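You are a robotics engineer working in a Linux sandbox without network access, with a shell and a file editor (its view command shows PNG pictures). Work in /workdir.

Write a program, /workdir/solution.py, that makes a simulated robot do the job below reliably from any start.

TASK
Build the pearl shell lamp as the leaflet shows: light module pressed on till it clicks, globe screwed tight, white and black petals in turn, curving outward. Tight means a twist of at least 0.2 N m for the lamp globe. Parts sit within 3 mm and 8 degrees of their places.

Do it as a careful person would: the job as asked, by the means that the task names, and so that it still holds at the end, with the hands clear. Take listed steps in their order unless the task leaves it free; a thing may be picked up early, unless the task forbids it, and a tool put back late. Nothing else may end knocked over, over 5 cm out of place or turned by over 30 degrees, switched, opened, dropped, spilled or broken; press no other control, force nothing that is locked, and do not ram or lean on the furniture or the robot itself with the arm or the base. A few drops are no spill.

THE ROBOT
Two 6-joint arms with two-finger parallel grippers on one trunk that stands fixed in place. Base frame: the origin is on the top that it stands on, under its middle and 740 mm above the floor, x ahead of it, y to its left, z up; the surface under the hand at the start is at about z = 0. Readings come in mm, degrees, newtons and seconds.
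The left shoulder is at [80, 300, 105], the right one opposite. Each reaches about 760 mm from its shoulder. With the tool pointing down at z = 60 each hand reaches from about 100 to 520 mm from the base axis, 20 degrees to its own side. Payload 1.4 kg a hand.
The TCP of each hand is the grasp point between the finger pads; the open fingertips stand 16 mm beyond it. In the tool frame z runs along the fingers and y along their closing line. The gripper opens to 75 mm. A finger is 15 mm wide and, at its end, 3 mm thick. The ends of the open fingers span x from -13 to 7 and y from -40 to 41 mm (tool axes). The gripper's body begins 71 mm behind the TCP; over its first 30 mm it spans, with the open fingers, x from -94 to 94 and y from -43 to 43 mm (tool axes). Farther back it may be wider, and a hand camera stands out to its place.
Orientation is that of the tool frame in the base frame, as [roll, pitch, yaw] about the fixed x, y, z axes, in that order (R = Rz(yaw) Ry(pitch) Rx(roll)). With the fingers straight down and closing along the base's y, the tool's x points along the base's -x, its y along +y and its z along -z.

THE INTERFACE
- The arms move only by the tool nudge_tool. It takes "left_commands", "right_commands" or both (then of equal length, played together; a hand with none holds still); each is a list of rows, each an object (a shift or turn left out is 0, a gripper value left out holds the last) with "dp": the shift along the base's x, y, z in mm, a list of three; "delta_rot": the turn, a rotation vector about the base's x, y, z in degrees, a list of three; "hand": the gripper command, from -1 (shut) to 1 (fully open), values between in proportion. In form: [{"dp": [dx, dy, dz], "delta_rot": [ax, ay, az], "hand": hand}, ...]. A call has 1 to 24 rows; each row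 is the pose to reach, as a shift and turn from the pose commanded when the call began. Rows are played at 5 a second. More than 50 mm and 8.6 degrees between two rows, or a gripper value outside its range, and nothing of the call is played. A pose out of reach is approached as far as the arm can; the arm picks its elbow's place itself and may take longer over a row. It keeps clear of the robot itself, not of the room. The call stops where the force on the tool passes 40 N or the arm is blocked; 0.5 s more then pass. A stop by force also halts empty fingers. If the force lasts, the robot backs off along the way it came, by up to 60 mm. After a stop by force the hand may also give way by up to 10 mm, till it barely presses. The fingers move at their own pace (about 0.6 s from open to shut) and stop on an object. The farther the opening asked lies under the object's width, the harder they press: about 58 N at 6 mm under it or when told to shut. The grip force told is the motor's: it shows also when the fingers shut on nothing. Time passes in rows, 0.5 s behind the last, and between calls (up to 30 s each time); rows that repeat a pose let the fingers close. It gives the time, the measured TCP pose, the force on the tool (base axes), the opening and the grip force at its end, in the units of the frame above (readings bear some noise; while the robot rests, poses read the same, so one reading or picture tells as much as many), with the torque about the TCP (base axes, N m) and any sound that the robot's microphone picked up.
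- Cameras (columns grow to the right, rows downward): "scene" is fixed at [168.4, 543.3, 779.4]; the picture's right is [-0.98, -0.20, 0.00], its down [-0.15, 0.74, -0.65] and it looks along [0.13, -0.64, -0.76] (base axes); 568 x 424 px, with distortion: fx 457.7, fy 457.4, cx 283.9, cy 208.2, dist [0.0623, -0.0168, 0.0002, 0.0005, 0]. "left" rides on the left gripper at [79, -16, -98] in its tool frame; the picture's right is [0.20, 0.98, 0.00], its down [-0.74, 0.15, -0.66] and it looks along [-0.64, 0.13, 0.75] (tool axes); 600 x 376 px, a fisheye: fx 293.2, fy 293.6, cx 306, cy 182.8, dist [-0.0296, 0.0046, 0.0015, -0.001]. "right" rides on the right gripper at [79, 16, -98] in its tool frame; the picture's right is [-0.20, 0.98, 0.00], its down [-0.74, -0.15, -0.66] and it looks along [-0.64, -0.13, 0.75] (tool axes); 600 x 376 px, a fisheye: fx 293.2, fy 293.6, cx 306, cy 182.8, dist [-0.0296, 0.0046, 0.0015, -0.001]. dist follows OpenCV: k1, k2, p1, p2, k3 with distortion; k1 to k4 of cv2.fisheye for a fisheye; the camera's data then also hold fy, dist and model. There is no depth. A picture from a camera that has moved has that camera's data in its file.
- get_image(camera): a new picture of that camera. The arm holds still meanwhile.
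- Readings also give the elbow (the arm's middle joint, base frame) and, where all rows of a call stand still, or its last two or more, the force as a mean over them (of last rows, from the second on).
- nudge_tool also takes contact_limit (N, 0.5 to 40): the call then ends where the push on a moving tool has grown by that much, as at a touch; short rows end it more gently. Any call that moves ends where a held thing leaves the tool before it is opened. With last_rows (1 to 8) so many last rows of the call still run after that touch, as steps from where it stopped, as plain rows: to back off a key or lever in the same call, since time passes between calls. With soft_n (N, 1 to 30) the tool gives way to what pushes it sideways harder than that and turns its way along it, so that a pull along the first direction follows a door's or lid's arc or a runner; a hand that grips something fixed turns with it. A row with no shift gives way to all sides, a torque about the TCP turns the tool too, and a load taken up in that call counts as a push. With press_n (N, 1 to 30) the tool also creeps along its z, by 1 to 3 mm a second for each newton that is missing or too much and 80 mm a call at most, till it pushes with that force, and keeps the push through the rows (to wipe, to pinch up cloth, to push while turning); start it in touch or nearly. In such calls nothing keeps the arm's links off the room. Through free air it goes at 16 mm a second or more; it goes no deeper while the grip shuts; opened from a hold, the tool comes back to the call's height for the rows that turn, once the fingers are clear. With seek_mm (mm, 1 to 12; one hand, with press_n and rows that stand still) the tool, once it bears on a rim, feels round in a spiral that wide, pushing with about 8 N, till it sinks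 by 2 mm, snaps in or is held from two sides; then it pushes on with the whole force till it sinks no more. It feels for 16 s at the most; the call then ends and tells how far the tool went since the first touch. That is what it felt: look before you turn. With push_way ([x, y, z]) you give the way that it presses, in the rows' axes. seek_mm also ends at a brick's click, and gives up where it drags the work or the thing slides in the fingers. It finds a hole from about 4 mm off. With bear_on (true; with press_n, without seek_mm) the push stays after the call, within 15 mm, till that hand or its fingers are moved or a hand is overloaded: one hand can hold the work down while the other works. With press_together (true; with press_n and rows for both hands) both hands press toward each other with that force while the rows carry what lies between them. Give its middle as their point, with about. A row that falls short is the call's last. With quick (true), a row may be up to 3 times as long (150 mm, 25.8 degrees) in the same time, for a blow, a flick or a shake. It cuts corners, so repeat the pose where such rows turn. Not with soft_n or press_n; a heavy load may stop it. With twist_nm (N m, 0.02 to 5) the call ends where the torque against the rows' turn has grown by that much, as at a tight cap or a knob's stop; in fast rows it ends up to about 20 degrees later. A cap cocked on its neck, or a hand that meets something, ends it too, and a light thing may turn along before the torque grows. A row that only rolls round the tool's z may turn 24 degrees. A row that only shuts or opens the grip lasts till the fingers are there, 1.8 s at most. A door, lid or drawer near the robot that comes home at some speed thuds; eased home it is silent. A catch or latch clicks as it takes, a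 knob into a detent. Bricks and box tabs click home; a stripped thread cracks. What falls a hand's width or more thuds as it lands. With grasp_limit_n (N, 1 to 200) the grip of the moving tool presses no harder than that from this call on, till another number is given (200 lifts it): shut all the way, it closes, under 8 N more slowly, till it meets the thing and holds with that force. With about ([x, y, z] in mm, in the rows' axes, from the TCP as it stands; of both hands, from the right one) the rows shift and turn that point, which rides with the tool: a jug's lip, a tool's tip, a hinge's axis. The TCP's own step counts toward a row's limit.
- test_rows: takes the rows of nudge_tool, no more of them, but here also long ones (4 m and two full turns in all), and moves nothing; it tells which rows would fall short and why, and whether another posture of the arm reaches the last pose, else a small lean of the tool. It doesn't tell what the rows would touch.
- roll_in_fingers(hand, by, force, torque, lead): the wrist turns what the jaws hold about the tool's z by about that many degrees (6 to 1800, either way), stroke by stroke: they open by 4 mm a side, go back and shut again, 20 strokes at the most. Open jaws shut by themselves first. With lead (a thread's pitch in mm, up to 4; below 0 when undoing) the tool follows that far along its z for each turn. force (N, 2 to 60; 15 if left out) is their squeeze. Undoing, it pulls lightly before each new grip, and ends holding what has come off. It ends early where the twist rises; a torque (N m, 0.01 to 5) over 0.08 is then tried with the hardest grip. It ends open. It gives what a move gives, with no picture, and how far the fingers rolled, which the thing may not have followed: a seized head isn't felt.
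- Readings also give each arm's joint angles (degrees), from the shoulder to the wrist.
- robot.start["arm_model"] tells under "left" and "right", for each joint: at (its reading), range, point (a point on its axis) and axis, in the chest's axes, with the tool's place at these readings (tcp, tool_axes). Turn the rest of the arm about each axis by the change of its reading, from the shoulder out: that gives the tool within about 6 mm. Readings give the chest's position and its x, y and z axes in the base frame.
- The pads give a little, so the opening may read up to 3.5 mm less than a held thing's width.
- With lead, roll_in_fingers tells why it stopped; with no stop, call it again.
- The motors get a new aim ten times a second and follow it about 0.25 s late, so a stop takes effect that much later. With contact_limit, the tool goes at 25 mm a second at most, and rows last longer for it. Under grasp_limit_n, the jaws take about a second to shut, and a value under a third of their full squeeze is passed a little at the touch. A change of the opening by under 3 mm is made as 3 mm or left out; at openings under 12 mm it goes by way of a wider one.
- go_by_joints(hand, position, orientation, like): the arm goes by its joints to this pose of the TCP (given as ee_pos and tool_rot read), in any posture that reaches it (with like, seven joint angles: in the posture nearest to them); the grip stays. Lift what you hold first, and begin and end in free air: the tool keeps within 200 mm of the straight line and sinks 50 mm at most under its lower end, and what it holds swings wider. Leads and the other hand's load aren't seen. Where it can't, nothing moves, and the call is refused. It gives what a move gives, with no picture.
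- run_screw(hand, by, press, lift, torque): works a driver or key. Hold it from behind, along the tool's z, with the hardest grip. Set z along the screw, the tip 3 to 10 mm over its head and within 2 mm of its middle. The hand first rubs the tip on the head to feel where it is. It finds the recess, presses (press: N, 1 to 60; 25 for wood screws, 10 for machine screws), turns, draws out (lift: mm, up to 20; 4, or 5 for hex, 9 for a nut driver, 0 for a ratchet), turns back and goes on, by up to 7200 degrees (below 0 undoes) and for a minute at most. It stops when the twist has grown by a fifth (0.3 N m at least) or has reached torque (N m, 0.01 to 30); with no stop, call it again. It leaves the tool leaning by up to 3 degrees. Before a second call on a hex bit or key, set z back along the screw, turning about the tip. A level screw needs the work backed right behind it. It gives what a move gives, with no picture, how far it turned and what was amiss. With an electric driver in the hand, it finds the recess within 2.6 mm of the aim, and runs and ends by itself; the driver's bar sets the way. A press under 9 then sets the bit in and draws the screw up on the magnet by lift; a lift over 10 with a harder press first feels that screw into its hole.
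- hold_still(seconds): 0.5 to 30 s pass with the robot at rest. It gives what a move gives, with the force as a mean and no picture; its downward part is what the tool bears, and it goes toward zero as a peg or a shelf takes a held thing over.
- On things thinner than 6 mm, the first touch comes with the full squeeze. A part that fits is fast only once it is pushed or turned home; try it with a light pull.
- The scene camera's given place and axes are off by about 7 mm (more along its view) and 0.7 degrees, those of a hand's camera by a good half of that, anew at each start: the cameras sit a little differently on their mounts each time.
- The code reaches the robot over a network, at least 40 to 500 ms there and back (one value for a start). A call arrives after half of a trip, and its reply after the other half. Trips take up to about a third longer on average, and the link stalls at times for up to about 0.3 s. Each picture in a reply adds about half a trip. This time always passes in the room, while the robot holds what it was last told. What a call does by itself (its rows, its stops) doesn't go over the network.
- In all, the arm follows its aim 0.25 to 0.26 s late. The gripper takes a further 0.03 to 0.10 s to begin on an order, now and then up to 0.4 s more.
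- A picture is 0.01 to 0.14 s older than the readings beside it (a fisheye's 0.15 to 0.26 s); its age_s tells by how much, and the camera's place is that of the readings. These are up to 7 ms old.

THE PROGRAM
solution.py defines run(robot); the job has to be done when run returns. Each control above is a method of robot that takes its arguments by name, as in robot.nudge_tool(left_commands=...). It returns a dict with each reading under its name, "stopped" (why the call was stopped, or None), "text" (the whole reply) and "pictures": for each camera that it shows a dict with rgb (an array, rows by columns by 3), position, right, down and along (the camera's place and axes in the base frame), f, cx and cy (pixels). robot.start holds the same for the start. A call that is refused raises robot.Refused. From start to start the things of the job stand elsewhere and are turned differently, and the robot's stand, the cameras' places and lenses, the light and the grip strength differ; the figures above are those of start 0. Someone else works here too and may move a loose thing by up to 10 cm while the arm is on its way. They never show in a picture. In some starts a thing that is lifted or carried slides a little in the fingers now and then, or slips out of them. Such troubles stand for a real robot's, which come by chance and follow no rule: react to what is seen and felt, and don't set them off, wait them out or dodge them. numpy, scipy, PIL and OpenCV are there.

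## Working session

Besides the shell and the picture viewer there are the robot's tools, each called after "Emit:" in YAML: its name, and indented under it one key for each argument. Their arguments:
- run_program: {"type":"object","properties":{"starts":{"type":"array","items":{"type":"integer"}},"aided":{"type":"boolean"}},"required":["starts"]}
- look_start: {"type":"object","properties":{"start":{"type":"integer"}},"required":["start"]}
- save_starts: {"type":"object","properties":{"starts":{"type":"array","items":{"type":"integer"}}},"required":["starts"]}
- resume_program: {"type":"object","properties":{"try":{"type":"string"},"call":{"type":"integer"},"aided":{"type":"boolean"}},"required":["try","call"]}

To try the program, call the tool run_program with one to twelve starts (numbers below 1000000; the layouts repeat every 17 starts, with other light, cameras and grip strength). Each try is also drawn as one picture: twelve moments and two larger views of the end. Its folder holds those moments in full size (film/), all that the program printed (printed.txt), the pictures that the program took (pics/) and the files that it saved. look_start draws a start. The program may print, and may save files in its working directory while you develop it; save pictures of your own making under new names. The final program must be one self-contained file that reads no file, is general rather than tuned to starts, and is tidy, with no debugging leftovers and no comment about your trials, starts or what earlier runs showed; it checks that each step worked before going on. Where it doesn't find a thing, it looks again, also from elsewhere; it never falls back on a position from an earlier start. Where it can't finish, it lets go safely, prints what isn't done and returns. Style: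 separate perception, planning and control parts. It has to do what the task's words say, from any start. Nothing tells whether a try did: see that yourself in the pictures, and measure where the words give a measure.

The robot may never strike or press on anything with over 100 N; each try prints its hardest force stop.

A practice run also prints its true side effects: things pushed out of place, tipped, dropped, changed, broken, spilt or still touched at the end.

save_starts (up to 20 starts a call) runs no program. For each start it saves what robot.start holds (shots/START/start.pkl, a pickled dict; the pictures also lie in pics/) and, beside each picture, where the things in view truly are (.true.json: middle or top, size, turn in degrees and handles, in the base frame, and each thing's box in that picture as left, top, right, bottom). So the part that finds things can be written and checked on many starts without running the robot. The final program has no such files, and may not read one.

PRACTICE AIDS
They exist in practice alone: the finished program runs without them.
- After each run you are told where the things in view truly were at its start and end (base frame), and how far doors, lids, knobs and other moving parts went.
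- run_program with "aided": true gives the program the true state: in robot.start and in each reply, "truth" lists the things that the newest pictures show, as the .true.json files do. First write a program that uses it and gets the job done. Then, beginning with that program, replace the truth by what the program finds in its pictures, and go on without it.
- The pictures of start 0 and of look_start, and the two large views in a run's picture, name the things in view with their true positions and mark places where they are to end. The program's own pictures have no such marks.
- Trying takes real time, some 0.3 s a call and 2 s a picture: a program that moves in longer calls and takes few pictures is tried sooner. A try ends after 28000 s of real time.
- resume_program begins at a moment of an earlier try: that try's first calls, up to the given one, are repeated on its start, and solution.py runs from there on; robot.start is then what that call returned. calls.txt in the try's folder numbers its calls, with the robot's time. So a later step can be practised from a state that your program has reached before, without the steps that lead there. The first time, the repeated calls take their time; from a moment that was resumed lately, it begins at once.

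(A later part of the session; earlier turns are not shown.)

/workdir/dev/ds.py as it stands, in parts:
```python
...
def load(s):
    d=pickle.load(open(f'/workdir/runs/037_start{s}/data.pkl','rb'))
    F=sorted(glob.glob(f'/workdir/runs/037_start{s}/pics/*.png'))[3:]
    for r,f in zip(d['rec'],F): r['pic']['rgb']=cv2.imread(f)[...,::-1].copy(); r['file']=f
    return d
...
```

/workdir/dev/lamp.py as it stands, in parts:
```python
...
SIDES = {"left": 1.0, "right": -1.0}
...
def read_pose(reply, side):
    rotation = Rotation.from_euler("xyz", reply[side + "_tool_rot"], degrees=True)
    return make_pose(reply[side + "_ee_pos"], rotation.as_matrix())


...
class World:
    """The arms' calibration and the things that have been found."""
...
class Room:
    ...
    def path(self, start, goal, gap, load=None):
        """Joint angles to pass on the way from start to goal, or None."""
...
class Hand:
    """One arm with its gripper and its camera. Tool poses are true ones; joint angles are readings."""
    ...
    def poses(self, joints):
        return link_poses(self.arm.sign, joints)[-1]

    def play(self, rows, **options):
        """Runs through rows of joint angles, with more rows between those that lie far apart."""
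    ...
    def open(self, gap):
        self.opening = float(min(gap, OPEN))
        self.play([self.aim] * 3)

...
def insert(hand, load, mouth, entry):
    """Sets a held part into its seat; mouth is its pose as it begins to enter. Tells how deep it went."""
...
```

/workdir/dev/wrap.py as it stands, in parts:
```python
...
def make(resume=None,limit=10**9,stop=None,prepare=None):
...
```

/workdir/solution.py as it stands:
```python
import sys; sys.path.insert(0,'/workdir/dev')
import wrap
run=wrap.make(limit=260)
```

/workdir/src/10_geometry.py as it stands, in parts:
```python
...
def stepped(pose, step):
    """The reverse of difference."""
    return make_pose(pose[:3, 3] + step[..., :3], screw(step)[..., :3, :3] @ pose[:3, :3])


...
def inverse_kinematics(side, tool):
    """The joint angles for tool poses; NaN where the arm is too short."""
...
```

```bash
cd /workdir && for s in 119 123 127 129; do echo == $s; cut -c1-260 runs/040_start$s/out.txt | head -42 | awk '!s[substr($0,index($0,"]"))]++' | head -34; done
```

```text
== 119
[42 56s] survey: base [ 367.7 -105. ] missing []
[42 56s] PICK battery left cost 4.5 w 27.0 open 46 gc 1.0 at [441.3 155.4 19.5] down 30.
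[45 75s]   take truth [443.0, 154.0, 20.0] tilt 0 err [-1.2 0.4 -0.3] dtilt 0.1
[49 84s]   gap 27.0 slip [ 1.7 -0. 1.3 0. 0.2 0. ]
[51 86s]   load own True 1 seen 0.71 m 0.89 step [-1.4 0.2 0.1 0.4 0.4 0. ] sd [1.3 0.4 0.7 0.6 1.8 0.8] truth [444.0, 154.0, 63.0] tilt 0 err [ 0.4 -1.5 -1.1] dtilt 0.8
[51 86s] FIT left cost 1.3 [ 367.8 -105. 39.9] down 29.7
[55 92s]   load own True 1 seen 0.71 m 0.92 step [-0.3 0. -0.1 0.2 0.9 0. ] sd [1. 0.3 0.6 0.5 1.5 0.8] truth [368.0, -107.0, 98.0] tilt 1 err [1.3 0. 0.7] dtilt 0.5
[55 92s]   lamp moved 2.9 slots 2 m 0.84 truth [367.0, -104.0, 31.0] tilt 0 err [-0.8 1.1 0.2] dtilt 1.0
[70 123s]   insert 1.3 [-0.1 -1.3 6.6] [2.3 0.6 4.4] [-2.2 -0.3 9.8] [ 3.2 1.5 -0.4] [ 3. 2.2 -0.5] [ 3. 2.4 -0.5] [ 3. 2.6 -0.4] [ 2.8 2.6 -0.7] [ 2.8 2.7 -0.4] [ 2.6 2.7 -0.1] [ 2.4 2.7 -0.2] [ 2.3 2.6 -0.4] [ 2.2 2.7 -0.2] [ 2.3 2.8 -0.2] [ 2.1 2.7 -1.3] [1
Trying again: the battery has not gone in.
[73 127s] FIT left cost 1.3 [ 366.3 -102.8 40.2] down 28.7
[76 131s]   load own True 1 seen 0.71 m 0.95 step [-0. -0. 0. 0.1 0.3 0. ] sd [0.9 0.3 0.5 0.5 1.3 0.8] truth [367.0, -102.0, 96.0] tilt 2 err [ 0.4 -0.7 0.5] dtilt -0.9
[76 131s]   lamp moved 1.1 slots 3 m 0.90 truth [367.0, -104.0, 31.0] tilt 0 err [-1.4 0.1 0.2] dtilt 0.9
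[89 156s]   insert 1.3 [0.9 0.6 6.4] [ 3.1 -0.9 0. ] [ 3.2 -0.4 -0.4] [ 3.3 0.2 -0.2] [ 3.2 0.2 -0.2] [ 3. 0.6 -0.5] [ 2.9 0.7 -0.5] [ 2.8 0.8 -0.5] [ 2.8 0.8 -0.6] [ 2.5 0.6 -0.4] [ 2.5 0.6 -0.5] [ 2.5 0.6 -0.5] [ 2.3 0.4 -1.3] [-2.7, 3.2, 9.2]
[92 161s] FIT left cost 1.3 [ 365.7 -103.9 40.2] down 28.2
[95 165s]   load own True 1 seen 0.71 m 1.00 step [0.1 0. 0. 0.1 0.1 0. ] sd [0.8 0.2 0.5 0.4 1.2 0.8] truth [364.0, -101.0, 91.0] tilt 4 err [ 2.4 -0.2 1.4] dtilt -2.5
[95 165s]   lamp moved 2.1 slots 4 m 0.86 truth [367.0, -104.0, 31.0] tilt 0 err [0.4 0.8 1.1] dtilt 1.3
[111 197s]   insert 12.5 [-2.5 -1.1 9.9] [-0.4 0.1 6.7] [ 3.4 0.6 -0.8] [ 3.3 1.2 -1.1] [ 2.1 1.3 -1.1] [ 1.9 1.7 -1.2] [ 1.6 1.7 -1.4] [ 1.7 1.6 -1.3] [ 1.6 1.9 -1.5] [ 1.5 1.9 -1.5] [ 1.2 3. -1.8] [ 1.2 2.4 -1.7] [ 0.8 2.2 -1.7] [ 0.1 2. -2.4] [ -6.1 2.7 -10
[114 201s] FIT left cost 1.3 [ 367.5 -103.1 41.1] down 28.2
[117 205s]   load own True 1 seen 0.74 m 0.87 step [ 1.2 -0.1 -0.3 0.1 -1.5 0. ] sd [0.8 0.2 0.4 0.4 1.1 0.8] truth [366.0, -101.0, 97.0] tilt 12 err [ 1.9 -2.1 -0.4] dtilt -9.8
[117 205s]   lamp moved 1.8 slots 3 m 0.86 truth [367.0, -104.0, 31.0] tilt 0 err [-1.3 -0.1 0.9] dtilt 1.0
[132 235s]   insert 9.9 [-0.3 0.1 7.5] [ 3.3 -0.5 -1.2] [ 3.5 -0. -1.6] [ 3.4 0.2 -1.6] [ 3.4 0.4 -1.6] [ 3.2 0.2 -1.5] [ 2.9 -1. -1.7] [ 2.9 -0.5 -1.7] [ 2.7 -1.2 -1.6] [ 2.8 -1.9 -1.4] [ 2.2 -1.3 -1.6] [ 2.1 -1.5 -1.7] [ 2.4 -1.8 -2.3] [-2.9 -0.8 -5. ] [-12.
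[135 240s] FIT left cost 1.3 [ 365.9 -104. 40.9] down 29.6
[138 244s]   load own True 8 seen 0.68 m 0.98 step [ 22.7 0.1 2.4 -0.7 -33.7 0.5] sd [2. 0.5 0.6 0.8 2.4 3.3] truth [363.0, -98.0, 103.0] tilt 34 err [0.4 1.4 0.8] dtilt -0.5
[138 244s]   lamp moved 1.3 slots 2 m 0.84 truth [367.0, -104.0, 31.0] tilt 0 err [-0.7 1.2 0.6] dtilt 1.2
[155 280s]   insert 6.4 [ 4.5 -0.1 0.9] [-1. 0.6 7.9] [-0.2 -0.1 7.2] [ 0.4 -0.1 0.2] [ 0.6 -0.1 -1.5] [ 0.3 0. -1.7] [ 0.3 -0.4 -1.7] [ 0.3 -0.5 -1.8] [ 0.3 -0.6 -1.8] [-0.1 -1. -2. ] [-0.2 -1.8 -1.7] [-0.5 -2.7 -2. ] [-0.9 -2.9 -1.7] [-0.8 -3.4 -1.9] [-2.8 -
[158 285s] FIT left cost 2.5 [ 366.5 -102.7 40.6] down 62.8
[162 291s]   load own False 8 seen 0.67 m 0.46 step [ 0. -0. 0. -0. 0. -0.] sd [2. 0.5 0.6 0.8 2.4 3.3] truth [358.0, -102.0, 103.0] tilt 44 err [ 9.8 -2.7 -4.6] dtilt -42.4
[162 291s]   lamp moved 9.3 slots 2 m 0.65 truth [367.0, -104.0, 31.0] tilt 0 err [ 7.1 -0. -0.4] dtilt 1.5
[162 291s] FIT left cost 2.4 [ 374.4 -104. 39.6] down 62.7
[166 296s]   load own True 8 seen 0.64 m 0.61 step [ 28.3 0. -0.1 0.2 -53.8 0.4] sd [1.1 0.4 1.3 0.8 1. 4.6] truth [367.0, -99.0, 100.0] tilt 45 err [2.4 0.8 0.3] dtilt 10.0
[166 296s]   lamp moved 10.5 slots 2 m 0.66 truth [367.0, -104.0, 31.0] tilt 0 err [-1.3 2. 0.9] dtilt 0.7
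Trying again: no way on for the battery.
== 123
[42 54s] survey: base [219.7 33.6] missing []
[42 54s] PICK battery right cost 2.9 w 27.0 open 46 gc 0.0 at [ 150.2 -133.8 19.6] down 0.
[45 77s]   take truth [149.0, -132.0, 20.0] tilt 0 err [ 2.2 -1.9 0.3] dtilt 0.3
[49 86s]   gap 26.7 slip [-0.5 -0. 0.1 -0. 0. 0. ]
[51 88s]   load own True 1 seen 0.57 m 0.95 step [ 1.1 -0. 3.2 -0.3 -0.9 -0. ] sd [0.8 0.4 1.1 0.5 1.4 0.8] truth [150.0, -130.0, 63.0] tilt 1 err [ 1.1 -3.3 3.3] dtilt -0.5
[51 88s] FIT right cost 1.9 [219.8 33.6 40.2] down 1.1
[55 96s]   load own True 1 seen 0.55 m 0.96 step [ 0.6 -0.1 0.7 -0.1 0.4 -0. ] sd [0.6 0.3 1. 0.5 1.2 0.8] truth [219.0, 37.0, 96.0] tilt 1 err [ 1.9 -4.1 1.5] dtilt -0.5
[55 96s]   lamp moved 4.7 slots 4 m 0.79 truth [219.0, 35.0, 31.0] tilt 0 err [ 0.7 -5.6 1.7] dtilt 1.3
[68 120s]   insert 1.5 [-0.1 0.5 6.6] [ 0.1 -2.6 -0.2] [-0.1 -2.9 -0.7] [-0.5 -2.8 -0.5] [-0.6 -2.9 -0.5] [-0.9 -2.5 -0.5] [-0.6 -2.6 -0.5] [-0.5 -2.6 -0.6] [-0.6 -2.6 -0.6] [-0.5 -2.6 -0.6] [-0.6 -2.6 -0.7] [-0.5 -2.7 -0.6] [-0.3 -2.8 -1.5] [-1.5, -3.5, 12.8]
Trying again: the battery has not gone in.
[71 124s] FIT right cost 2.0 [219.9 29.4 41.7] down 1.8
[74 128s]   load own True 1 seen 0.57 m 1.00 step [ 0.3 -0.1 0.6 0. 0.8 -0. ] sd [0.6 0.3 0.9 0.4 1.1 0.8] truth [219.0, 32.0, 95.0] tilt 0 err [ 1.8 -4.9 2.2] dtilt 2.1
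[74 128s]   lamp moved 0.5 slots 4 m 0.79 truth [219.0, 35.0, 31.0] tilt 0 err [ 0.6 -5.4 1.8] dtilt 1.6
[87 153s]   insert 0.8 [ 0.3 -0.4 6.8] [-0.7 -0.3 0.2] [-0.4 -0.2 -0.1] [-0.4 -0.3 0. ] [-0. -0.4 -0.1] [ 0.8 -0.7 -0.2] [ 1.3 -0.9 -0. ] [ 1.2 -1. 0.1] [ 0.6 -0.6 -0.1] [ 0.4 -0.6 0. ] [-0.3 -0.4 0. ] [-0. -0.6 0.1] [ 1.2 -1. -0.8] [-3.1, 3.6, 14.5]
[90 157s] FIT right cost 2.0 [219.8 29.6 41.8] down 2.
[95 169s]   load own True 1 seen 0.55 m 1.00 step [ 0.1 -0.2 0.5 -0.1 0.7 -0.1] sd [0.5 0.2 0.9 0.4 1. 0.8] truth [220.0, 33.0, 96.0] tilt 1 err [ 1. -3.6 2.2] dtilt 0.1
[95 169s]   lamp moved 1.1 slots 3 m 0.78 truth [219.0, 35.0, 31.0] tilt 0 err [ 0.3 -4.2 1.9] dtilt 1.6
[102 185s]   insert 20.3 [-1.7 -1.6 5.6] [ 0.8 -0.7 7.5] [ 0.5 1.2 -1.7] [ 1. 1.2 -4.3] [ 0.9 1.6 -6.4] [ 1.3 1.3 -13.3] [ 1. 1. -20.3] [1.3, 2.2, 3.4]
[105 190s] PICK module right cost 3.1 w 35.5 open 54 gc 0.0 at [ 425.2 -250.9 12. ] down 0.
[108 195s]   take truth [427.0, -249.0, 12.0] tilt 0 err [-0.5 -0.2 -0.4] dtilt 0.0
[112 204s]   gap 35.4 slip [ 0.7 0. 0.7 0. -0.1 0. ]
[114 206s]   load own False 8 seen 0.66 m 0.48 step [-0. -0. -0. -0. 0. -0.] sd [2.2 0.5 2. 0.8 3. 0.8] truth [425.0, -250.0, 54.0] tilt 0 err [ 0.7 0.6 -0.2] dtilt 0.3
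[114 206s] FIT right cost 1.9 [220.2 30.9 63.8] down 1.7
[118 215s]   load own False 8 seen 0.66 m 0.29 step [-0. -0. -0. -0. 0. -0.] sd [2.2 0.5 2. 0.8 3. 0.8] truth [222.0, 32.0, 103.0] tilt 2 err [-0.6 -1.1 4.1] dtilt -0.3
[118 215s]   lamp moved 0.9 slots 3 m 0.76 truth [219.0, 35.0, 31.0] tilt 0 err [-0.5 -4. 1.5] dtilt 1.7
[135 249s]   insert 14.4 [-0.7 2.2 6.2] [ 0.6 -1.1 7.8] [-0.8 0.3 6.2] [0.1 0.1 2.6] [0.6 0.2 2.2] [1.1 0.2 2.2] [1.2 0.1 2.2] [1.5 0. 2.2] [1.6 0.1 2.6] [1.6 0. 2.3] [ 2. -0.1 2.3] [ 2.7 -0.3 2. ] [ 3.1 -0.2 2. ] [ 3.5 -0.4 2.1] [ 4. -0.1 -6.9] [ 2.9 -0.3 -13
[138 254s] PRESS
[143 266s]   lamp moved 4.8 slots 4 m 0.84 truth [219.0, 35.0, 31.0] tilt 0 err [ 2.3 -0. 1.8] dtilt 1.5
   [148] heard snap
[150 280s]   clicked True
[150 280s] PICK globe left cost 6.8 w 56.5 open 75.0 gc 0.5 at [416. -69.7 28.9] down 33.2
[153 286s]   take truth [416.0, -69.0, 29.0] tilt 90 err [ 2.1 1.4 -0.2] dtilt 0.2
[159 301s]   gap 57.5 slip [-0.5 0. -0.9 -0. -0.2 -0. ]
[161 303s]   load own True 1 seen 0.85 m 0.93 step [-0.8 0. -1.5 -0.1 -0.7 -0.3] sd [0.8 0.3 0.4 0.2 0.3 0.8] truth [416.0, -68.0, 69.0] tilt 90 err [ 1.1 -0.7 0.4] dtilt 0.4
== 127
[42 63s] survey: base [391.9 246.7] missing []
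[42 63s] PICK battery left cost 3.4 w 27.0 open 46 gc 0.0 at [148.8 341.8 19.5] down 0.
Trying again: the left arm stopped: out of reach.
== 129
[42 65s] survey: base [ 329.9 -203.9] missing []
[42 65s] PICK battery right cost 2.6 w 27.0 open 46 gc 0.0 at [259.1 54.1 19.6] down 0.
[46 88s]   take truth [257.0, 53.0, 20.0] tilt 0 err [-1.4 -0.6 -0. ] dtilt 0.4
Trying again: the right hand has missed the battery.
[54 106s] search battery [255.6 52.4 19.5]
[60 116s] PICK battery right cost 2.4 w 27.0 open 46 gc 0.0 at [283.4 -21.2 19.5] down 0.
[64 127s]   take truth [283.0, -20.0, 20.0] tilt 0 err [-1.3 0.3 -0.1] dtilt 0.3
[70 142s]   gap 27.0 slip [ 1.1 -0. 0.8 -0. 0.2 -0. ]
[72 145s]   load own True 1 seen 0.64 m 0.96 step [-0.4 -0.1 0.1 -0.1 1.6 -0. ] sd [0.7 0.4 1.2 0.5 1.2 0.8] truth [282.0, -19.0, 63.0] tilt 0 err [-0.2 -0.4 -0.4] dtilt 1.7
[72 145s] FIT right cost 1.2 [ 330. -203.9 40. ] down 1.3
[76 151s]   load own True 1 seen 0.62 m 1.00 step [ 0.2 -0.1 0.9 0. 1.4 -0. ] sd [0.6 0.3 1.1 0.4 1. 0.8] truth [327.0, -203.0, 94.0] tilt 1 err [ 1.2 -1.2 2. ] dtilt 0.8
[76 151s]   lamp moved 1.6 slots 4 m 0.80 truth [328.0, -203.0, 31.0] tilt 0 err [ 0.6 -1.3 0.2] dtilt 0.4
[90 182s]   insert 0.5 [1.1 0.8 6.6] [ 0.5 -0.1 7.3] [ 0.5 -2.5 1.2] [ 0.8 -2.7 0.9] [ 1. -2.7 0.9] [ 1.1 -2.6 0.8] [ 1.5 -2.6 0.9] [ 1.3 -2.8 0.8] [ 1.6 -3. 0.8] [ 1.6 -2.8 0.8] [ 1.7 -2.9 1. ] [ 1.2 -2.6 0.8] [ 1.9 -2.9 0.8] [ 3.4 -3. -0.5] [-3.4, 3.7, 19.5]
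Trying again: the battery has not gone in.
[93 187s] FIT right cost 1.3 [ 328.6 -204.3 40.2] down 2.4
[96 191s]   load own True 1 seen 0.60 m 1.00 step [-0.9 -0. 0.6 0.1 2.2 -0.1] sd [0.5 0.3 1. 0.4 0.9 0.8] truth [328.0, -204.0, 96.0] tilt 1 err [ 2. -1.4 1.1] dtilt 1.3
[96 191s]   lamp moved 0.7 slots 4 m 0.81 truth [328.0, -204.0, 31.0] tilt 0 err [ 0.6 -0. -0.4] dtilt 0.6
[108 220s]   insert 17.2 [-1.3 -0.7 5.5] [-0.7 0.7 7.9] [-0.2 -0. 6.5] [ 0.9 -1.6 1.8] [ 2.1 -1.7 1.6] [ 2.6 -1.7 1.4] [ 4. -1.6 0.9] [ 4. -0.2 -1.6] [ 4.5 -0.1 -3.9] [ 5.1 -0.3 -7. ] [ 4.6 -0.1 -12.5] [ 4.3 -0.4 -17.2] [-5.9, 1.5, 11.9]
[111 224s] FIT right cost 1.3 [ 328.6 -204.1 39.6] down 4.4
[114 228s]   load own True 1 seen 0.59 m 0.91 step [-3.5 0.1 0.6 0.2 5.6 0.1] sd [0.7 0.4 1.4 0.5 1. 1. ] truth [327.0, -203.0, 95.0] tilt 4 err [ 1.4 -1.2 1.8] dtilt 2.2
[114 228s]   lamp moved 0.4 slots 4 m 0.83 truth [328.0, -204.0, 31.0] tilt 0 err [ 0.4 0.4 -0.3] dtilt 0.4
[126 256s]   insert 19.7 [-0.6 2. 6. ] [ 0.2 -0.9 7.5] [ 0.7 -2.2 2. ] [ 2.2 -2.2 1.4] [ 2.6 -2.1 1.5] [ 3. -2.1 1.5] [ 3.1 -0.8 -0.1] [ 3.3 -0.6 -2.3] [ 3.4 -0.2 -4.5] [ 2.7 -0.3 -8.4] [ 2.6 -0.6 -15.2] [ 3.3 -1.1 -19.7] [-1.8, 1.0, 7.0]
[129 261s] PICK module right cost 2.4 w 35.5 open 54 gc 0.0 at [ 424.4 -377.5 12. ] down 0.
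[132 267s]   take truth [425.0, -379.0, 12.0] tilt 0 err [ 0.4 -1.4 -0.4] dtilt 0.1
[136 277s]   gap 35.6 slip [-0.3 0. 0.1 0. 0.1 0. ]
[138 279s]   load own False 8 seen 0.66 m 0.48 step [ 0. 0. 0. -0. -0. 0.] sd [2.1 0.5 2. 0.8 3. 0.8] truth [424.0, -379.0, 55.0] tilt 0 err [ 1. -1.5 -0.5] dtilt 0.1
[138 279s] FIT right cost 1.3 [ 328.6 -203.7 61.7] down 0.4
[143 290s]   load own False 8 seen 0.66 m 0.48 step [ 0. 0. 0. -0. -0. 0.] sd [2.1 0.5 2. 0.8 3. 0.8] truth [327.0, -206.0, 104.0] tilt 1 err [1.2 2.4 0.9] dtilt -0.4
[143 290s]   lamp moved 0.9 slots 5 m 0.82 truth [328.0, -204.0, 31.0] tilt 0 err [ 0.9 0.7 -0.7] dtilt 0.7
[149 305s]   insert 15.9 [-0.7 -0.4 6.6] [ 1.3 1.4 -0.4] [ 1.4 1.8 -3.3] [ 1. 1.5 -7.3] [ 0.7 1.9 -12.4] [ 1.8 0.7 -15.9] [-2.8, -0.8, 5.8]
[152 311s] PRESS
[157 322s]   lamp moved 1.0 slots 6 m 0.83 truth [328.0, -204.0, 31.0] tilt 0 err [ 0.3 0.6 -0.4] dtilt 0.6
   [161] heard snap
[163 335s]   clicked True
```

```bash
cd /workdir/dev && cat > jlog.py <<'E'
from wrap import *
np.set_printoptions(precision=2,suppress=True,linewidth=220)
def calls(run):
    d=pickle.load(open(f'/workdir/runs/{run}/log.pkl','rb')); return d
def track(run,n0):
    job=pickle.load(open(f'/workdir/runs/{run}/ck/{n0}.pkl','rb')); aim={h:job.hands[h].poses(job.hands[h].aim) for h in SIDES}
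    for n,name,k,r in calls(run)['log']:
        if n<=n0 or name!='nudge_tool': continue
        h='left' if 'left_commands' in k else 'right'; rows=k[h+'_commands']
        P=stepped(aim[h],np.array([c['dp']+c['delta_rot'] for c in rows])); aim[h]=P[-1]
        Q=inverse_kinematics(SIDES[h],P); m=inverse_kinematics(SIDES[h],read_pose(r,h))
        if r['stopped'] or 'out of reach' in r['text']: aim[h]=read_pose(r,h)
        yield n,h,Q,m,r
if __name__=='__main__':
    run,n0,a,b=sys.argv[1],*map(int,sys.argv[2:]); m0=None
    for n,h,Q,m,r in track(run,n0):
        if a<=n<=b: print(n,h[0],len(Q),'daim',Q[-1]-q0,'dq',m-m0,'err',m-Q[-1],r[h+'_ft_force'])
        m0=m;q0=Q[-1]
E
python jlog.py 040_start119 42 53 62; python jlog.py 040_start119 42 74 80;  python jlog.py 040_start119 42 93 100; python jlog.py 040_start129 42 96 101; python jlog.py 040_start129 42 114 118; python - <<'E'
import pickle
d=pickle.load(open('/workdir/runs/040_start127/log.pkl','rb'))
for n,name,k,r in d['log'][42:46]: print(n,name,r.get('left_joint angles'),r['text'][:420])
E
```

```text
53 l 8 daim [ 32.16  24.67 -33.12   9.15  -1.48  -3.3 ] dq [ 32.18  24.24 -33.28  10.56  -0.87  -2.49] err [ 0.04 -0.22  0.25 -0.54  0.48  0.59] [-5.4, 5.0, -3.3]
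54 l 10 daim [-0.  0.  0. -0.  0. -0.] dq [ 0.06  0.15 -0.28  0.59 -0.31 -0.51] err [ 0.1  -0.07 -0.03  0.05  0.16  0.08] [-5.4, 6.5, -3.7]
56 l 10 daim [-0.44  0.43  0.99  0.1  -0.8  -0.37] dq [-0.48  0.59  0.82  0.16 -0.57 -0.38] err [ 0.05  0.09 -0.2   0.11  0.39  0.07] [-1.4, 1.4, 0.1]
57 l 10 daim [ 0.05 -0.16  0.17 -0.06 -0.23  0.01] dq [-0.03 -0.23  0.72 -0.07 -0.48  0.  ] err [-0.02  0.02  0.36  0.1   0.15  0.05] [-1.8, 2.0, -2.0]
58 l 10 daim [ 0.07  0.07 -0.56  0.01  0.25  0.01] dq [ 0.    0.1  -1.09  0.05  0.03 -0.11] err [-0.09  0.05 -0.18  0.14 -0.07 -0.06] [0.7, -1.9, 0.4]
59 l 8 daim [ 0.09 -0.16  2.78 -2.16  0.23  0.14] dq [ 0.1  -0.56  2.93 -1.53 -0.05 -0.04] err [-0.08 -0.35 -0.02  0.77 -0.36 -0.24] [2.6, -3.5, 9.2]
60 l 6 daim [ 0.13 -0.77  1.48 -0.14  0.09  0.11] dq [ 0.1  -0.67  1.27 -1.13  0.08  0.08] err [-0.11 -0.26 -0.24 -0.22 -0.37 -0.28] [-4.5, 6.4, -0.4]
61 l 6 daim [ 0.08 -0.    0.01 -0.02  0.04  0.07] dq [ 0.05 -0.    0.   -0.02  0.08  0.13] err [-0.14 -0.25 -0.25 -0.22 -0.33 -0.22] [-4.4, 7.2, -0.3]
62 l 6 daim [ 0.03  0.01 -0.02  0.    0.02  0.03] dq [ 0.05 -0.03  0.    0.01  0.07 -0.04] err [-0.12 -0.29 -0.23 -0.22 -0.27 -0.29] [3.8, -2.4, 8.0]
74 l 3 daim [ 98.74  63.19 -32.97 -19.86   0.58   1.44] dq [ 98.59  62.92 -32.96 -19.46  -0.22  -0.22] err [-0.14 -0.13 -0.24  1.12 -1.03 -1.36] [0.9, -0.1, 1.9]
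75 l 10 daim [-0.  0.  0.  0. -0. -0.] dq [ 0.02  0.17  0.06 -0.93  0.77  1.2 ] err [-0.11  0.03 -0.18  0.19 -0.26 -0.16] [-6.0, 7.1, -4.8]
77 l 10 daim [ 0.32  1.01 -0.21 -0.13  0.55  0.18] dq [ 0.42  0.8   0.25 -0.34  0.6   0.2 ] err [-0.01 -0.17  0.28 -0.02 -0.21 -0.14] [0.6, 0.0, 0.5]
78 l 6 daim [-0.09  0.02  1.88 -1.94 -0.04 -0.  ] dq [-0.13  0.15  0.99 -0.45  0.02  0.07] err [-0.05 -0.04 -0.61  1.47 -0.15 -0.07] [2.5, -2.9, 6.6]
79 l 6 daim [-0.06 -0.75  1.46 -0.14 -0.07 -0.05] dq [ 0.05 -0.95  1.81 -1.57 -0.01 -0.05] err [ 0.06 -0.24 -0.26  0.05 -0.08 -0.07] [-6.0, 7.8, -0.5]
80 l 6 daim [ 0.05 -0.02  0.02 -0.    0.02  0.05] dq [ 0.07  0.01 -0.06  0.05 -0.02 -0.03] err [ 0.08 -0.22 -0.35  0.11 -0.12 -0.14] [2.7, -4.1, 8.1]
93 l 3 daim [ 97.45  64.54 -35.42 -18.11  -6.79 -12.91] dq [ 97.43  64.14 -35.09 -17.8   -5.67 -11.87] err [ 0.05 -0.28  0.09  0.93  0.96  1.31] [-1.4, 1.0, 0.9]
94 l 10 daim [0. 0. 0. 0. 0. 0.] dq [-0.11  0.33  0.44 -0.48 -0.95 -1.32] err [-0.06  0.05  0.53  0.45  0.01 -0.  ] [1.1, -1.9, -1.2]
96 l 10 daim [-0.42 -0.71  2.04 -2.55 -0.86 -0.44] dq [-0.38 -0.46  1.1  -2.28 -0.55 -0.34] err [-0.02  0.3  -0.41  0.73  0.32  0.1 ] [-4.2, 4.9, -4.2]
97 l 10 daim [-0.03 -0.25  0.94 -0.28 -0.31 -0.1 ] dq [-0.05 -0.16  0.88 -0.3  -0.45 -0.27] err [-0.04  0.39 -0.47  0.7   0.17 -0.07] [-3.1, 3.5, -2.8]
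98 l 6 daim [ 0.04 -0.25  2.37 -2.12  0.16  0.19] dq [-0.01 -0.48  2.31 -1.31  0.02  0.08] err [-0.09  0.16 -0.54  1.52  0.03 -0.19] [4.1, -5.6, 6.2]
99 l 6 daim [-0.   -0.79  1.6  -0.23  0.02  0.  ] dq [ 0.03 -1.18  2.23 -1.96 -0.1  -0.  ] err [-0.06 -0.23  0.1  -0.22 -0.1  -0.19] [3.0, -4.7, 6.6]
100 l 6 daim [ 0.08 -0.01  0.09 -0.09  0.04  0.07] dq [ 0.03  0.17 -0.25 -0.02 -0.01  0.04] err [-0.11 -0.04 -0.25 -0.15 -0.14 -0.22] [4.5, -4.8, 5.7]
97 r 10 daim [ 1.33 -0.54  3.   -3.07  1.63  1.21] dq [ 1.26 -0.4   3.1  -2.99  1.22  1.19] err [-0.09  0.22  0.03  0.22 -0.39 -0.19] [4.3, 2.4, 0.4]
98 r 10 daim [ 0.07 -0.14 -0.1  -0.08  0.41  0.02] dq [ 0.23 -0.34 -0.12 -0.13  0.39  0.07] err [ 0.07  0.01  0.02  0.18 -0.41 -0.14] [-0.7, -0.7, -0.9]
99 r 10 daim [-0.16  0.2   0.02  0.05  0.02 -0.05] dq [-0.02  0.07  0.29 -0.19  0.14 -0.01] err [ 0.21 -0.12  0.29 -0.06 -0.29 -0.1 ] [0.3, 0.0, -1.2]
100 r 6 daim [-0.12  0.34  1.59 -1.84 -0.12 -0.02] dq [-0.04  0.11  1.05 -0.92  0.36  0.07] err [ 0.3  -0.35 -0.25  0.86  0.19 -0.01] [1.2, 1.8, 8.3]
101 r 6 daim [-0.29 -0.23  0.34  0.07 -0.37 -0.29] dq [-0.55 -0.23  0.18 -0.3  -0.39 -0.16] err [ 0.03 -0.34 -0.42  0.49  0.17  0.12] [0.3, 3.0, 11.0]
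115 r 10 daim [ 3.96 -0.56  3.99 -4.14  5.77  3.83] dq [ 3.99 -0.33  3.94 -4.5   5.52  3.79] err [ 0.07  0.18 -0.06 -0.07 -0.59 -0.28] [0.2, -0.2, -1.3]
116 r 10 daim [-0.02 -0.23  0.06  0.36  0.25  0.04] dq [-0.04 -0.52  0.23  0.37  0.32  0.15] err [ 0.04 -0.11  0.12 -0.06 -0.51 -0.16] [-3.6, -2.1, -1.9]
117 r 6 daim [ 0.04  0.56  1.64 -2.09 -0.07 -0.1 ] dq [ 0.2   0.36  1.04 -0.94  0.47  0.16] err [ 0.21 -0.31 -0.48  1.09  0.03  0.09] [-1.5, 1.7, 9.7]
118 r 6 daim [-0.25 -0.39  0.48  0.06 -0.47 -0.26] dq [-0.36 -0.26  0.39 -0.55 -0.06 -0.12] err [ 0.11 -0.18 -0.57  0.49  0.44  0.22] [-6.1, 2.6, 11.7]
43 nudge_tool [-40.5, -32.7, 0.0, 130.3, 80.3, 89.9, 38.2] time_s: 82.9
left_ee_pos: [155.7, 345.4, 112.7]
left_tool_rot: [-178.6, 1.6, -101.2]
left_ft_force: [0.6, 2.0, 2.0]
left_moment: [0.0, -0.03, -0.07]
left_finger_gap: 46.1
left_finger_force: 0.1
left_joint angles: [-40.5, -32.7, 0.0, 130.3, 80.3, 89.9, 38.2]
left_elbow: [-33.2, 220.0, 327.1]
left hand out of reach, approached as far as the arm can: row 8 (row 8: the arm would meet the robot's body; short by 12.0 mm an
44 nudge_tool [-40.6, -32.7, 0.0, 130.5, 80.3, 89.9, 38.6] time_s: 83.8
left_ee_pos: [155.5, 345.1, 112.2]
left_tool_rot: [-178.7, 1.4, -100.8]
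left_ft_force: [1.7, 2.6, 1.6]
left_mean force: [1.24, 2.02, 1.88]
left_moment: [0.02, -0.03, -0.03]
left_finger_gap: 46.1
left_finger_force: 0.1
left_joint angles: [-40.6, -32.7, 0.0, 130.5, 80.3, 89.9, 38.6]
left_elbow: [-33.2, 220.0, 327.1]
right_ee_pos: [215.3, -452.1, 278.4]
right_tool_rot: [179.3, 42.4, 134.5]
right_ft_force: [
45 nudge_tool [-40.6, -32.7, 0.0, 130.5, 80.3, 89.9, 38.6] time_s: 84.8
left_ee_pos: [155.5, 345.0, 112.2]
left_tool_rot: [-178.7, 1.4, -100.8]
left_ft_force: [0.7, 0.8, 1.5]
left_mean force: [0.54, 2.05, 1.73]
left_moment: [-0.02, -0.04, -0.09]
left_finger_gap: 46.1
left_finger_force: 0.0
left_joint angles: [-40.6, -32.7, 0.0, 130.5, 80.3, 89.9, 38.6]
left_elbow: [-33.2, 220.0, 327.1]
right_ee_pos: [215.3, -452.1, 278.4]
right_tool_rot: [179.3, 42.4, 134.5]
right_ft_force: 
46 nudge_tool [-40.8, -32.6, 0.0, 131.8, 81.2, 90.0, 40.6] time_s: 85.9
left_ee_pos: [150.0, 339.9, 107.4]
left_tool_rot: [179.7, -0.3, -98.6]
left_ft_force: [-0.9, 0.5, 2.1]
left_moment: [0.03, -0.04, -0.07]
left_finger_gap: 46.1
left_finger_force: 0.1
left_joint angles: [-40.8, -32.6, 0.0, 131.8, 81.2, 90.0, 40.6]
left_elbow: [-32.1, 219.8, 327.8]
right_ee_pos: [215.3, -452.1, 278.4]
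right_tool_rot: [179.3, 42.4, 134.5]
right_ft_force: [0.3, 0.3, -0.8]
right_moment: [0.09,
```

```bash
cd /workdir && cat > solution.py <<'E'
import sys; sys.path.insert(0,'/workdir/dev')
from wrap import *
def run(robot):
    W=World(robot.start); out={}; rng=np.random.default_rng(0)
    H={h:Hand(robot,W.arms[h]) for h in SIDES}
    for h,q0 in (('left',[20,35,65,55,85,10.]),('right',[10,-5,110,70,95,30.])):
        a=H[h]; q0=np.array(q0); a.play([q0]*3); u=np.array([.1,.1,.15,.3,.3,.3]); L=[]
        for k in list(range(0,13))+list(range(11,-13,-1))+list(range(-11,4)):
            a.play([q0+u*k]); L.append(np.r_[k,a.joints-q0])
        out[h,'loop']=np.array(L)
        A=np.array([.35,.5,.8,1.3,1.6,1.6])
        for amp,half,n in ((.7,1,10),(1.5,1,10),(1.5,1,20),(1,2,20),(2.5,1,20)):
            L=[]
            for r in range(7):
                q=q0+rng.normal(0,1,6); a.play([q+rng.choice([-1,1],6)*2]); i=np.arange(n)[:,None]
                a.play(np.r_[q+amp*A*(-1)**(i//half)*(1-i/n),[q,q]]); L.append(a.joints-q)
            out[h,amp,half,n]=np.array(L)
    pickle.dump(out,open('o.pkl','wb'))
E
```

```text
(no output)
```

Emit:
run_program:
  starts: [119,123,129]
  aided: true

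```text
start 119: the program ran to its end; ended at 520 s after 274 calls; force stops 0; side effects: none; picture: runs/041_start119/film.png
truly, at the start (base frame, mm): lamp base middle [367.0, -104.0, 31.0], turned 72.0 degrees; lamp battery middle [443.0, 154.0, 20.0], turned 60.0 degrees; white shell petal middle [363.0, 251.0, 10.0], turned -106.0 degrees; white shell petal middle [109.0, -126.0, 10.0], turned -64.0 degrees; white shell petal middle [218.0, -172.0, 10.0], turned 132.0 degrees; black shell petal middle [319.0, -391.0, 10.0], turned -175.0 degrees; black shell petal middle [340.0, -273.0, 16.0], turned 16.0 degrees; black shell petal middle [311.0, -527.0, 2.0], turned -172.0 degrees; light module middle [174.0, -485.0, 12.0], turned 45.0 degrees; lamp globe middle [180.0, -343.0, 29.0], turned 123.0 degrees; leaflet middle [657.0, -65.0, 133.0], turned -95.0 degrees; polished half shell middle [670.0, -550.0, 6.0], turned -90.0 degrees
truly, at the end (base frame, mm): lamp base middle [367.0, -104.0, 31.0], turned 72.0 degrees; lamp battery middle [443.0, 154.0, 20.0], turned 60.0 degrees; white shell petal middle [363.0, 251.0, 10.0], turned -106.0 degrees; white shell petal middle [109.0, -126.0, 10.0], turned -64.0 degrees; white shell petal middle [218.0, -172.0, 10.0], turned 132.0 degrees; black shell petal middle [319.0, -391.0, 10.0], turned -175.0 degrees; black shell petal middle [340.0, -273.0, 16.0], turned 16.0 degrees; black shell petal middle [311.0, -527.0, 2.0], turned -172.0 degrees; light module middle [174.0, -485.0, 12.0], turned 45.0 degrees; lamp globe middle [180.0, -343.0, 29.0], turned 123.0 degrees; leaflet middle [657.0, -65.0, 133.0], turned -95.0 degrees

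start 123: the program ran to its end; ended at 513 s after 274 calls; force stops 0; side effects: none; picture: runs/041_start123/film.png
truly, at the start (base frame, mm): lamp base middle [219.0, 35.0, 31.0], turned -147.0 degrees; lamp battery middle [149.0, -132.0, 20.0], turned -44.0 degrees; white shell petal middle [410.0, 43.0, 10.0], turned -35.0 degrees; white shell petal middle [449.0, 167.0, 10.0], turned 162.0 degrees; white shell petal middle [246.0, 231.0, 10.0], turned -136.0 degrees; black shell petal middle [169.0, -312.0, 10.0], turned 80.0 degrees; black shell petal middle [501.0, -415.0, 10.0], turned 6.0 degrees; black shell petal middle [414.0, -318.0, 16.0], turned -97.0 degrees; light module middle [427.0, -249.0, 12.0], turned -85.0 degrees; lamp globe middle [416.0, -69.0, 29.0], turned 8.0 degrees; leaflet middle [616.0, -19.0, 133.0], turned -89.0 degrees; polished half shell middle [670.0, -500.0, 6.0], turned -90.0 degrees; polished half shell middle [610.0, -650.0, 6.0], turned -20.0 degrees
truly, at the end (base frame, mm): lamp base middle [219.0, 35.0, 31.0], turned -147.0 degrees; lamp battery middle [149.0, -132.0, 20.0], turned -44.0 degrees; white shell petal middle [410.0, 43.0, 10.0], turned -35.0 degrees; white shell petal middle [449.0, 167.0, 10.0], turned 162.0 degrees; white shell petal middle [246.0, 231.0, 10.0], turned -136.0 degrees; black shell petal middle [169.0, -312.0, 10.0], turned 80.0 degrees; black shell petal middle [501.0, -415.0, 10.0], turned 6.0 degrees; black shell petal middle [414.0, -318.0, 16.0], turned -97.0 degrees; light module middle [427.0, -249.0, 12.0], turned -85.0 degrees; lamp globe middle [416.0, -69.0, 29.0], turned 8.0 degrees; leaflet middle [616.0, -19.0, 133.0], turned -89.0 degrees

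start 129: the program ran to its end; ended at 572 s after 274 calls; force stops 0; side effects: none; picture: runs/041_start129/film.png
truly, at the start (base frame, mm): lamp base middle [328.0, -203.0, 31.0], turned -44.0 degrees; lamp battery middle [257.0, 53.0, 20.0], turned -17.0 degrees; white shell petal middle [159.0, -10.0, 10.0], turned 96.0 degrees; white shell petal middle [466.0, 45.0, 10.0], turned -125.0 degrees; white shell petal middle [126.0, -189.0, 10.0], turned 172.0 degrees; black shell petal middle [247.0, -626.0, 10.0], turned -33.0 degrees; black shell petal middle [485.0, -548.0, 10.0], turned 172.0 degrees; black shell petal middle [285.0, -497.0, 10.0], turned 157.0 degrees; light module middle [425.0, -379.0, 12.0], turned -98.0 degrees; lamp globe middle [124.0, -497.0, 29.0], turned -174.0 degrees; leaflet middle [632.0, -185.0, 133.0], turned -90.0 degrees
truly, at the end (base frame, mm): lamp base middle [328.0, -203.0, 31.0], turned -44.0 degrees; lamp battery middle [257.0, 53.0, 20.0], turned -17.0 degrees; white shell petal middle [159.0, -10.0, 10.0], turned 96.0 degrees; white shell petal middle [466.0, 45.0, 10.0], turned -125.0 degrees; white shell petal middle [126.0, -189.0, 10.0], turned 172.0 degrees; black shell petal middle [247.0, -626.0, 10.0], turned -33.0 degrees; black shell petal middle [485.0, -548.0, 10.0], turned 172.0 degrees; black shell petal middle [285.0, -497.0, 10.0], turned 157.0 degrees; light module middle [425.0, -379.0, 12.0], turned -98.0 degrees; lamp globe middle [124.0, -497.0, 29.0], turned -174.0 degrees; leaflet middle [632.0, -185.0, 133.0], turned -90.0 degrees
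```

```bash
cd /workdir
python - <<'E'
import pickle,numpy as np
np.set_printoptions(precision=2,suppress=True,linewidth=220)
u=np.array([.1,.1,.15,.3,.3,.3])
for s in (119,123,129):
    o=pickle.load(open(f'runs/041_start{s}/o.pkl','rb'))
    for h in ('left','right'):
        L=o[h,'loop']; e=L[:,1:]-L[:,:1]*u
        print(s,h,'up',e[8:13].mean(0),'down',e[28:37].mean(0),'sd',e[28:37].std(0))
        for k,v in o.items():
            if k[0]==h and k[1]!='loop': print('    ',k[1:],'mean',v.mean(0),'sd',v.std(0))
o=pickle.load(open(f'runs/041_start119/o.pkl','rb')); print(o['left','loop'][::1].T)
E
```

```text
119 left up [-0.1  -0.23  0.28 -0.7  -0.54 -0.56] down [ 0.02  0.41 -0.14  0.68  0.51  0.44] sd [0.07 0.15 0.27 0.23 0.18 0.08]
     (0.7, 1, 10) mean [-0.04  0.18 -0.18  0.18  0.01 -0.08] sd [0.07 0.1  0.24 0.26 0.24 0.21]
     (1.5, 1, 10) mean [-0.02  0.17 -0.14  0.06 -0.04 -0.12] sd [0.03 0.14 0.37 0.12 0.06 0.05]
     (1.5, 1, 20) mean [-0.01  0.14 -0.23  0.02  0.04 -0.08] sd [0.09 0.08 0.46 0.11 0.24 0.14]
     (1, 2, 20) mean [-0.05  0.17 -0.02  0.12 -0.01 -0.05] sd [0.06 0.06 0.21 0.16 0.07 0.11]
     (2.5, 1, 20) mean [ 0.    0.22 -0.2   0.13  0.01 -0.07] sd [0.02 0.05 0.18 0.11 0.06 0.06]
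119 right up [ 0.06 -0.13 -0.14 -0.32 -0.4  -0.43] down [0.08 0.11 0.07 0.62 0.57 0.55] sd [0.06 0.1  0.11 0.09 0.11 0.1 ]
     (0.7, 1, 10) mean [-0.1  -0.03 -0.01  0.03  0.21 -0.06] sd [0.05 0.12 0.12 0.2  0.17 0.16]
     (1.5, 1, 10) mean [-0.02  0.02 -0.03  0.15  0.16  0.03] sd [0.1  0.06 0.08 0.08 0.07 0.1 ]
     (1.5, 1, 20) mean [ 0.04 -0.03 -0.02  0.1   0.17  0.1 ] sd [0.1  0.08 0.05 0.11 0.11 0.08]
     (1, 2, 20) mean [ 0.06  0.02  0.02 -0.01  0.1   0.06] sd [0.08 0.05 0.1  0.07 0.08 0.1 ]
     (2.5, 1, 20) mean [ 0.12 -0.04  0.04 -0.04  0.03  0.08] sd [0.06 0.07 0.08 0.05 0.05 0.08]
123 left up [-0.02 -0.37  0.26 -0.74 -0.43 -0.45] down [0.1  0.26 0.08 0.7  0.55 0.47] sd [0.06 0.08 0.2  0.14 0.15 0.13]
     (0.7, 1, 10) mean [-0.06  0.1  -0.04  0.04 -0.01 -0.12] sd [0.08 0.13 0.34 0.24 0.2  0.21]
     (1.5, 1, 10) mean [-0.02  0.15 -0.45  0.04 -0.03 -0.08] sd [0.04 0.12 0.31 0.19 0.08 0.08]
     (1.5, 1, 20) mean [-0.04  0.22 -0.27  0.1  -0.03 -0.07] sd [0.05 0.11 0.28 0.21 0.21 0.12]
     (1, 2, 20) mean [-0.03  0.12 -0.    0.05 -0.07 -0.04] sd [0.09 0.1  0.31 0.18 0.13 0.12]
     (2.5, 1, 20) mean [ 0.04  0.16 -0.13  0.03  0.01 -0.1 ] sd [0.09 0.17 0.29 0.15 0.04 0.05]
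123 right up [-0.06 -0.16 -0.02 -0.46 -0.53 -0.66] down [0.05 0.05 0.23 0.37 0.48 0.57] sd [0.12 0.12 0.1  0.14 0.14 0.18]
     (0.7, 1, 10) mean [ 0.06 -0.09  0.03 -0.03  0.18 -0.06] sd [0.13 0.11 0.13 0.16 0.18 0.33]
     (1.5, 1, 10) mean [ 0.03  0.07 -0.02  0.02  0.07  0.03] sd [0.1  0.08 0.08 0.06 0.03 0.1 ]
     (1.5, 1, 20) mean [ 0.07  0.06 -0.02  0.01  0.1   0.17] sd [0.1  0.16 0.08 0.1  0.08 0.22]
     (1, 2, 20) mean [ 0.06  0.04 -0.01 -0.02 -0.09  0.01] sd [0.09 0.08 0.14 0.11 0.08 0.09]
     (2.5, 1, 20) mean [ 0.1   0.01  0.06  0.   -0.03  0.06] sd [0.12 0.06 0.1  0.09 0.06 0.08]
129 left up [-0.11 -0.18  0.13 -0.54 -0.58 -0.66] down [ 0.    0.4  -0.09  0.61  0.46  0.45] sd [0.09 0.06 0.13 0.15 0.18 0.1 ]
     (0.7, 1, 10) mean [-0.01  0.11 -0.18  0.17 -0.03 -0.06] sd [0.07 0.13 0.44 0.25 0.28 0.27]
     (1.5, 1, 10) mean [-0.03  0.1  -0.25  0.16 -0.09 -0.19] sd [0.07 0.13 0.25 0.12 0.07 0.1 ]
     (1.5, 1, 20) mean [-0.01  0.17 -0.17  0.11 -0.   -0.09] sd [0.05 0.08 0.37 0.15 0.18 0.18]
     (1, 2, 20) mean [ 0.01  0.15 -0.3   0.03 -0.06 -0.14] sd [0.04 0.07 0.24 0.19 0.06 0.11]
     (2.5, 1, 20) mean [ 0.    0.18  0.05  0.1  -0.   -0.1 ] sd [0.08 0.15 0.22 0.11 0.04 0.09]
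129 right up [-0.05 -0.14 -0.19 -0.33 -0.67 -0.54] down [ 0.11 -0.07  0.25  0.41  0.61  0.57] sd [0.09 0.07 0.06 0.11 0.08 0.16]
     (0.7, 1, 10) mean [ 0.02  0.03 -0.05  0.04  0.16 -0.05] sd [0.12 0.09 0.09 0.09 0.21 0.21]
     (1.5, 1, 10) mean [ 0.11 -0.06 -0.03  0.07  0.07 -0.01] sd [0.09 0.13 0.14 0.09 0.04 0.09]
     (1.5, 1, 20) mean [ 0.06 -0.02  0.04 -0.01  0.1   0.04] sd [0.11 0.14 0.13 0.09 0.22 0.25]
     (1, 2, 20) mean [ 0.02 -0.04  0.01  0.05  0.    0.02] sd [0.07 0.11 0.14 0.08 0.07 0.11]
     (2.5, 1, 20) mean [ 0.    0.    0.06  0.06 -0.11  0.01] sd [0.06 0.11 0.1  0.09 0.05 0.16]
[[  0.     1.     2.     3.     4.     5.     6.     7.     8.     9.    10.    11.    12.    11.    10.     9.     8.     7.     6.     5.     4.     3.     2.     1.     0.    -1.    -2.    -3.    -4.    -5.    -6.
   -7.    -8.    -9.   -10.   -11.   -12.   -11.   -10.    -9.    -8.    -7.    -6.    -5.    -4.    -3.    -2.    -1.     0.     1.     2.     3.  ]
 [  0.03   0.06   0.25   0.21   0.29   0.48   0.58   0.6    0.75   0.77   0.98   0.9    1.1    1.06   0.98   0.95   0.8    0.75   0.56   0.56   0.42   0.33   0.33   0.11  -0.03  -0.01  -0.02  -0.37  -0.31  -0.55  -0.58
   -0.62  -0.9   -0.89  -0.93  -0.99  -1.29  -1.17  -1.09  -0.97  -0.96  -0.85  -0.69  -0.71  -0.44  -0.43  -0.3   -0.11  -0.13   0.05   0.04   0.28]
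 [ -0.03   0.09   0.15   0.14   0.5    0.47   0.73   0.72   0.6    0.63   0.7    0.86   1.04   1.17   1.2    1.16   1.06   0.92   0.78   0.73   0.58   0.64   0.47   0.52   0.49   0.43   0.3    0.24  -0.2   -0.18  -0.13
   -0.19  -0.22  -0.29  -0.52  -0.82  -1.    -0.85  -1.03  -0.96  -0.86  -0.92  -0.79  -0.7   -0.62  -0.56  -0.12  -0.07   0.04   0.13   0.07   0.18]
 [ -0.29  -0.02   0.46   0.77   0.13   0.34   0.53   0.87   1.56   1.77   1.93   1.78   1.84   1.37   1.44   1.06   1.07   1.13   1.08   0.81   0.94  -0.46   0.42  -0.03  -0.18  -0.47  -0.6   -0.66  -0.36  -0.83  -1.45
   -1.43  -1.5   -1.74  -1.61  -1.68  -1.49  -2.14  -1.14  -1.53  -1.39  -0.65  -0.64  -0.73  -0.58  -0.28  -0.73  -0.16  -0.31   0.05   0.48   0.27]
 [  1.11   0.8    0.84   0.66   1.06   1.1    1.53   1.67   1.54   1.93   2.25   2.65   3.15   3.44   3.54   3.43   3.17   2.65   2.27   1.87   1.54   1.44   1.06   1.01   0.72   0.6    0.27   0.05  -0.8   -0.98  -1.13
   -1.22  -1.44  -1.73  -2.19  -2.68  -3.32  -3.23  -3.33  -3.22  -2.79  -2.66  -2.53  -2.24  -1.65  -1.52  -0.84  -0.52  -0.32   0.09  -0.03   0.42]
 [  0.36   0.43   0.51   0.5    0.57   1.02   1.24   1.56   2.04   2.11   2.58   2.56   2.99   3.2    3.13   3.04   2.82   2.71   2.19   2.1    1.6    1.49   1.37   0.75   0.32   0.25   0.25  -0.42  -0.57  -1.16  -1.37
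   -1.45  -2.12  -2.19  -2.32  -2.49  -3.32  -3.36  -3.25  -3.17  -3.05  -2.79  -2.26  -2.31  -1.6   -1.33  -1.38  -0.75  -0.62  -0.22  -0.06   0.33]
 [ -0.47  -0.26  -0.04   0.49   0.48   0.95   1.48   1.52   1.97   2.04   2.55   2.5    3.12   3.07   3.02   2.95   2.97   2.5    2.1    1.96   1.52   1.42   1.08   0.58   0.51   0.12   0.07  -0.44  -0.74  -1.17  -1.25
   -1.65  -2.09  -2.22  -2.47  -2.86  -3.23  -3.24  -3.21  -3.12  -2.89  -2.74  -2.23  -2.23  -1.76  -1.45  -1.28  -0.87  -0.51  -0.39   0.09   0.23]]
```

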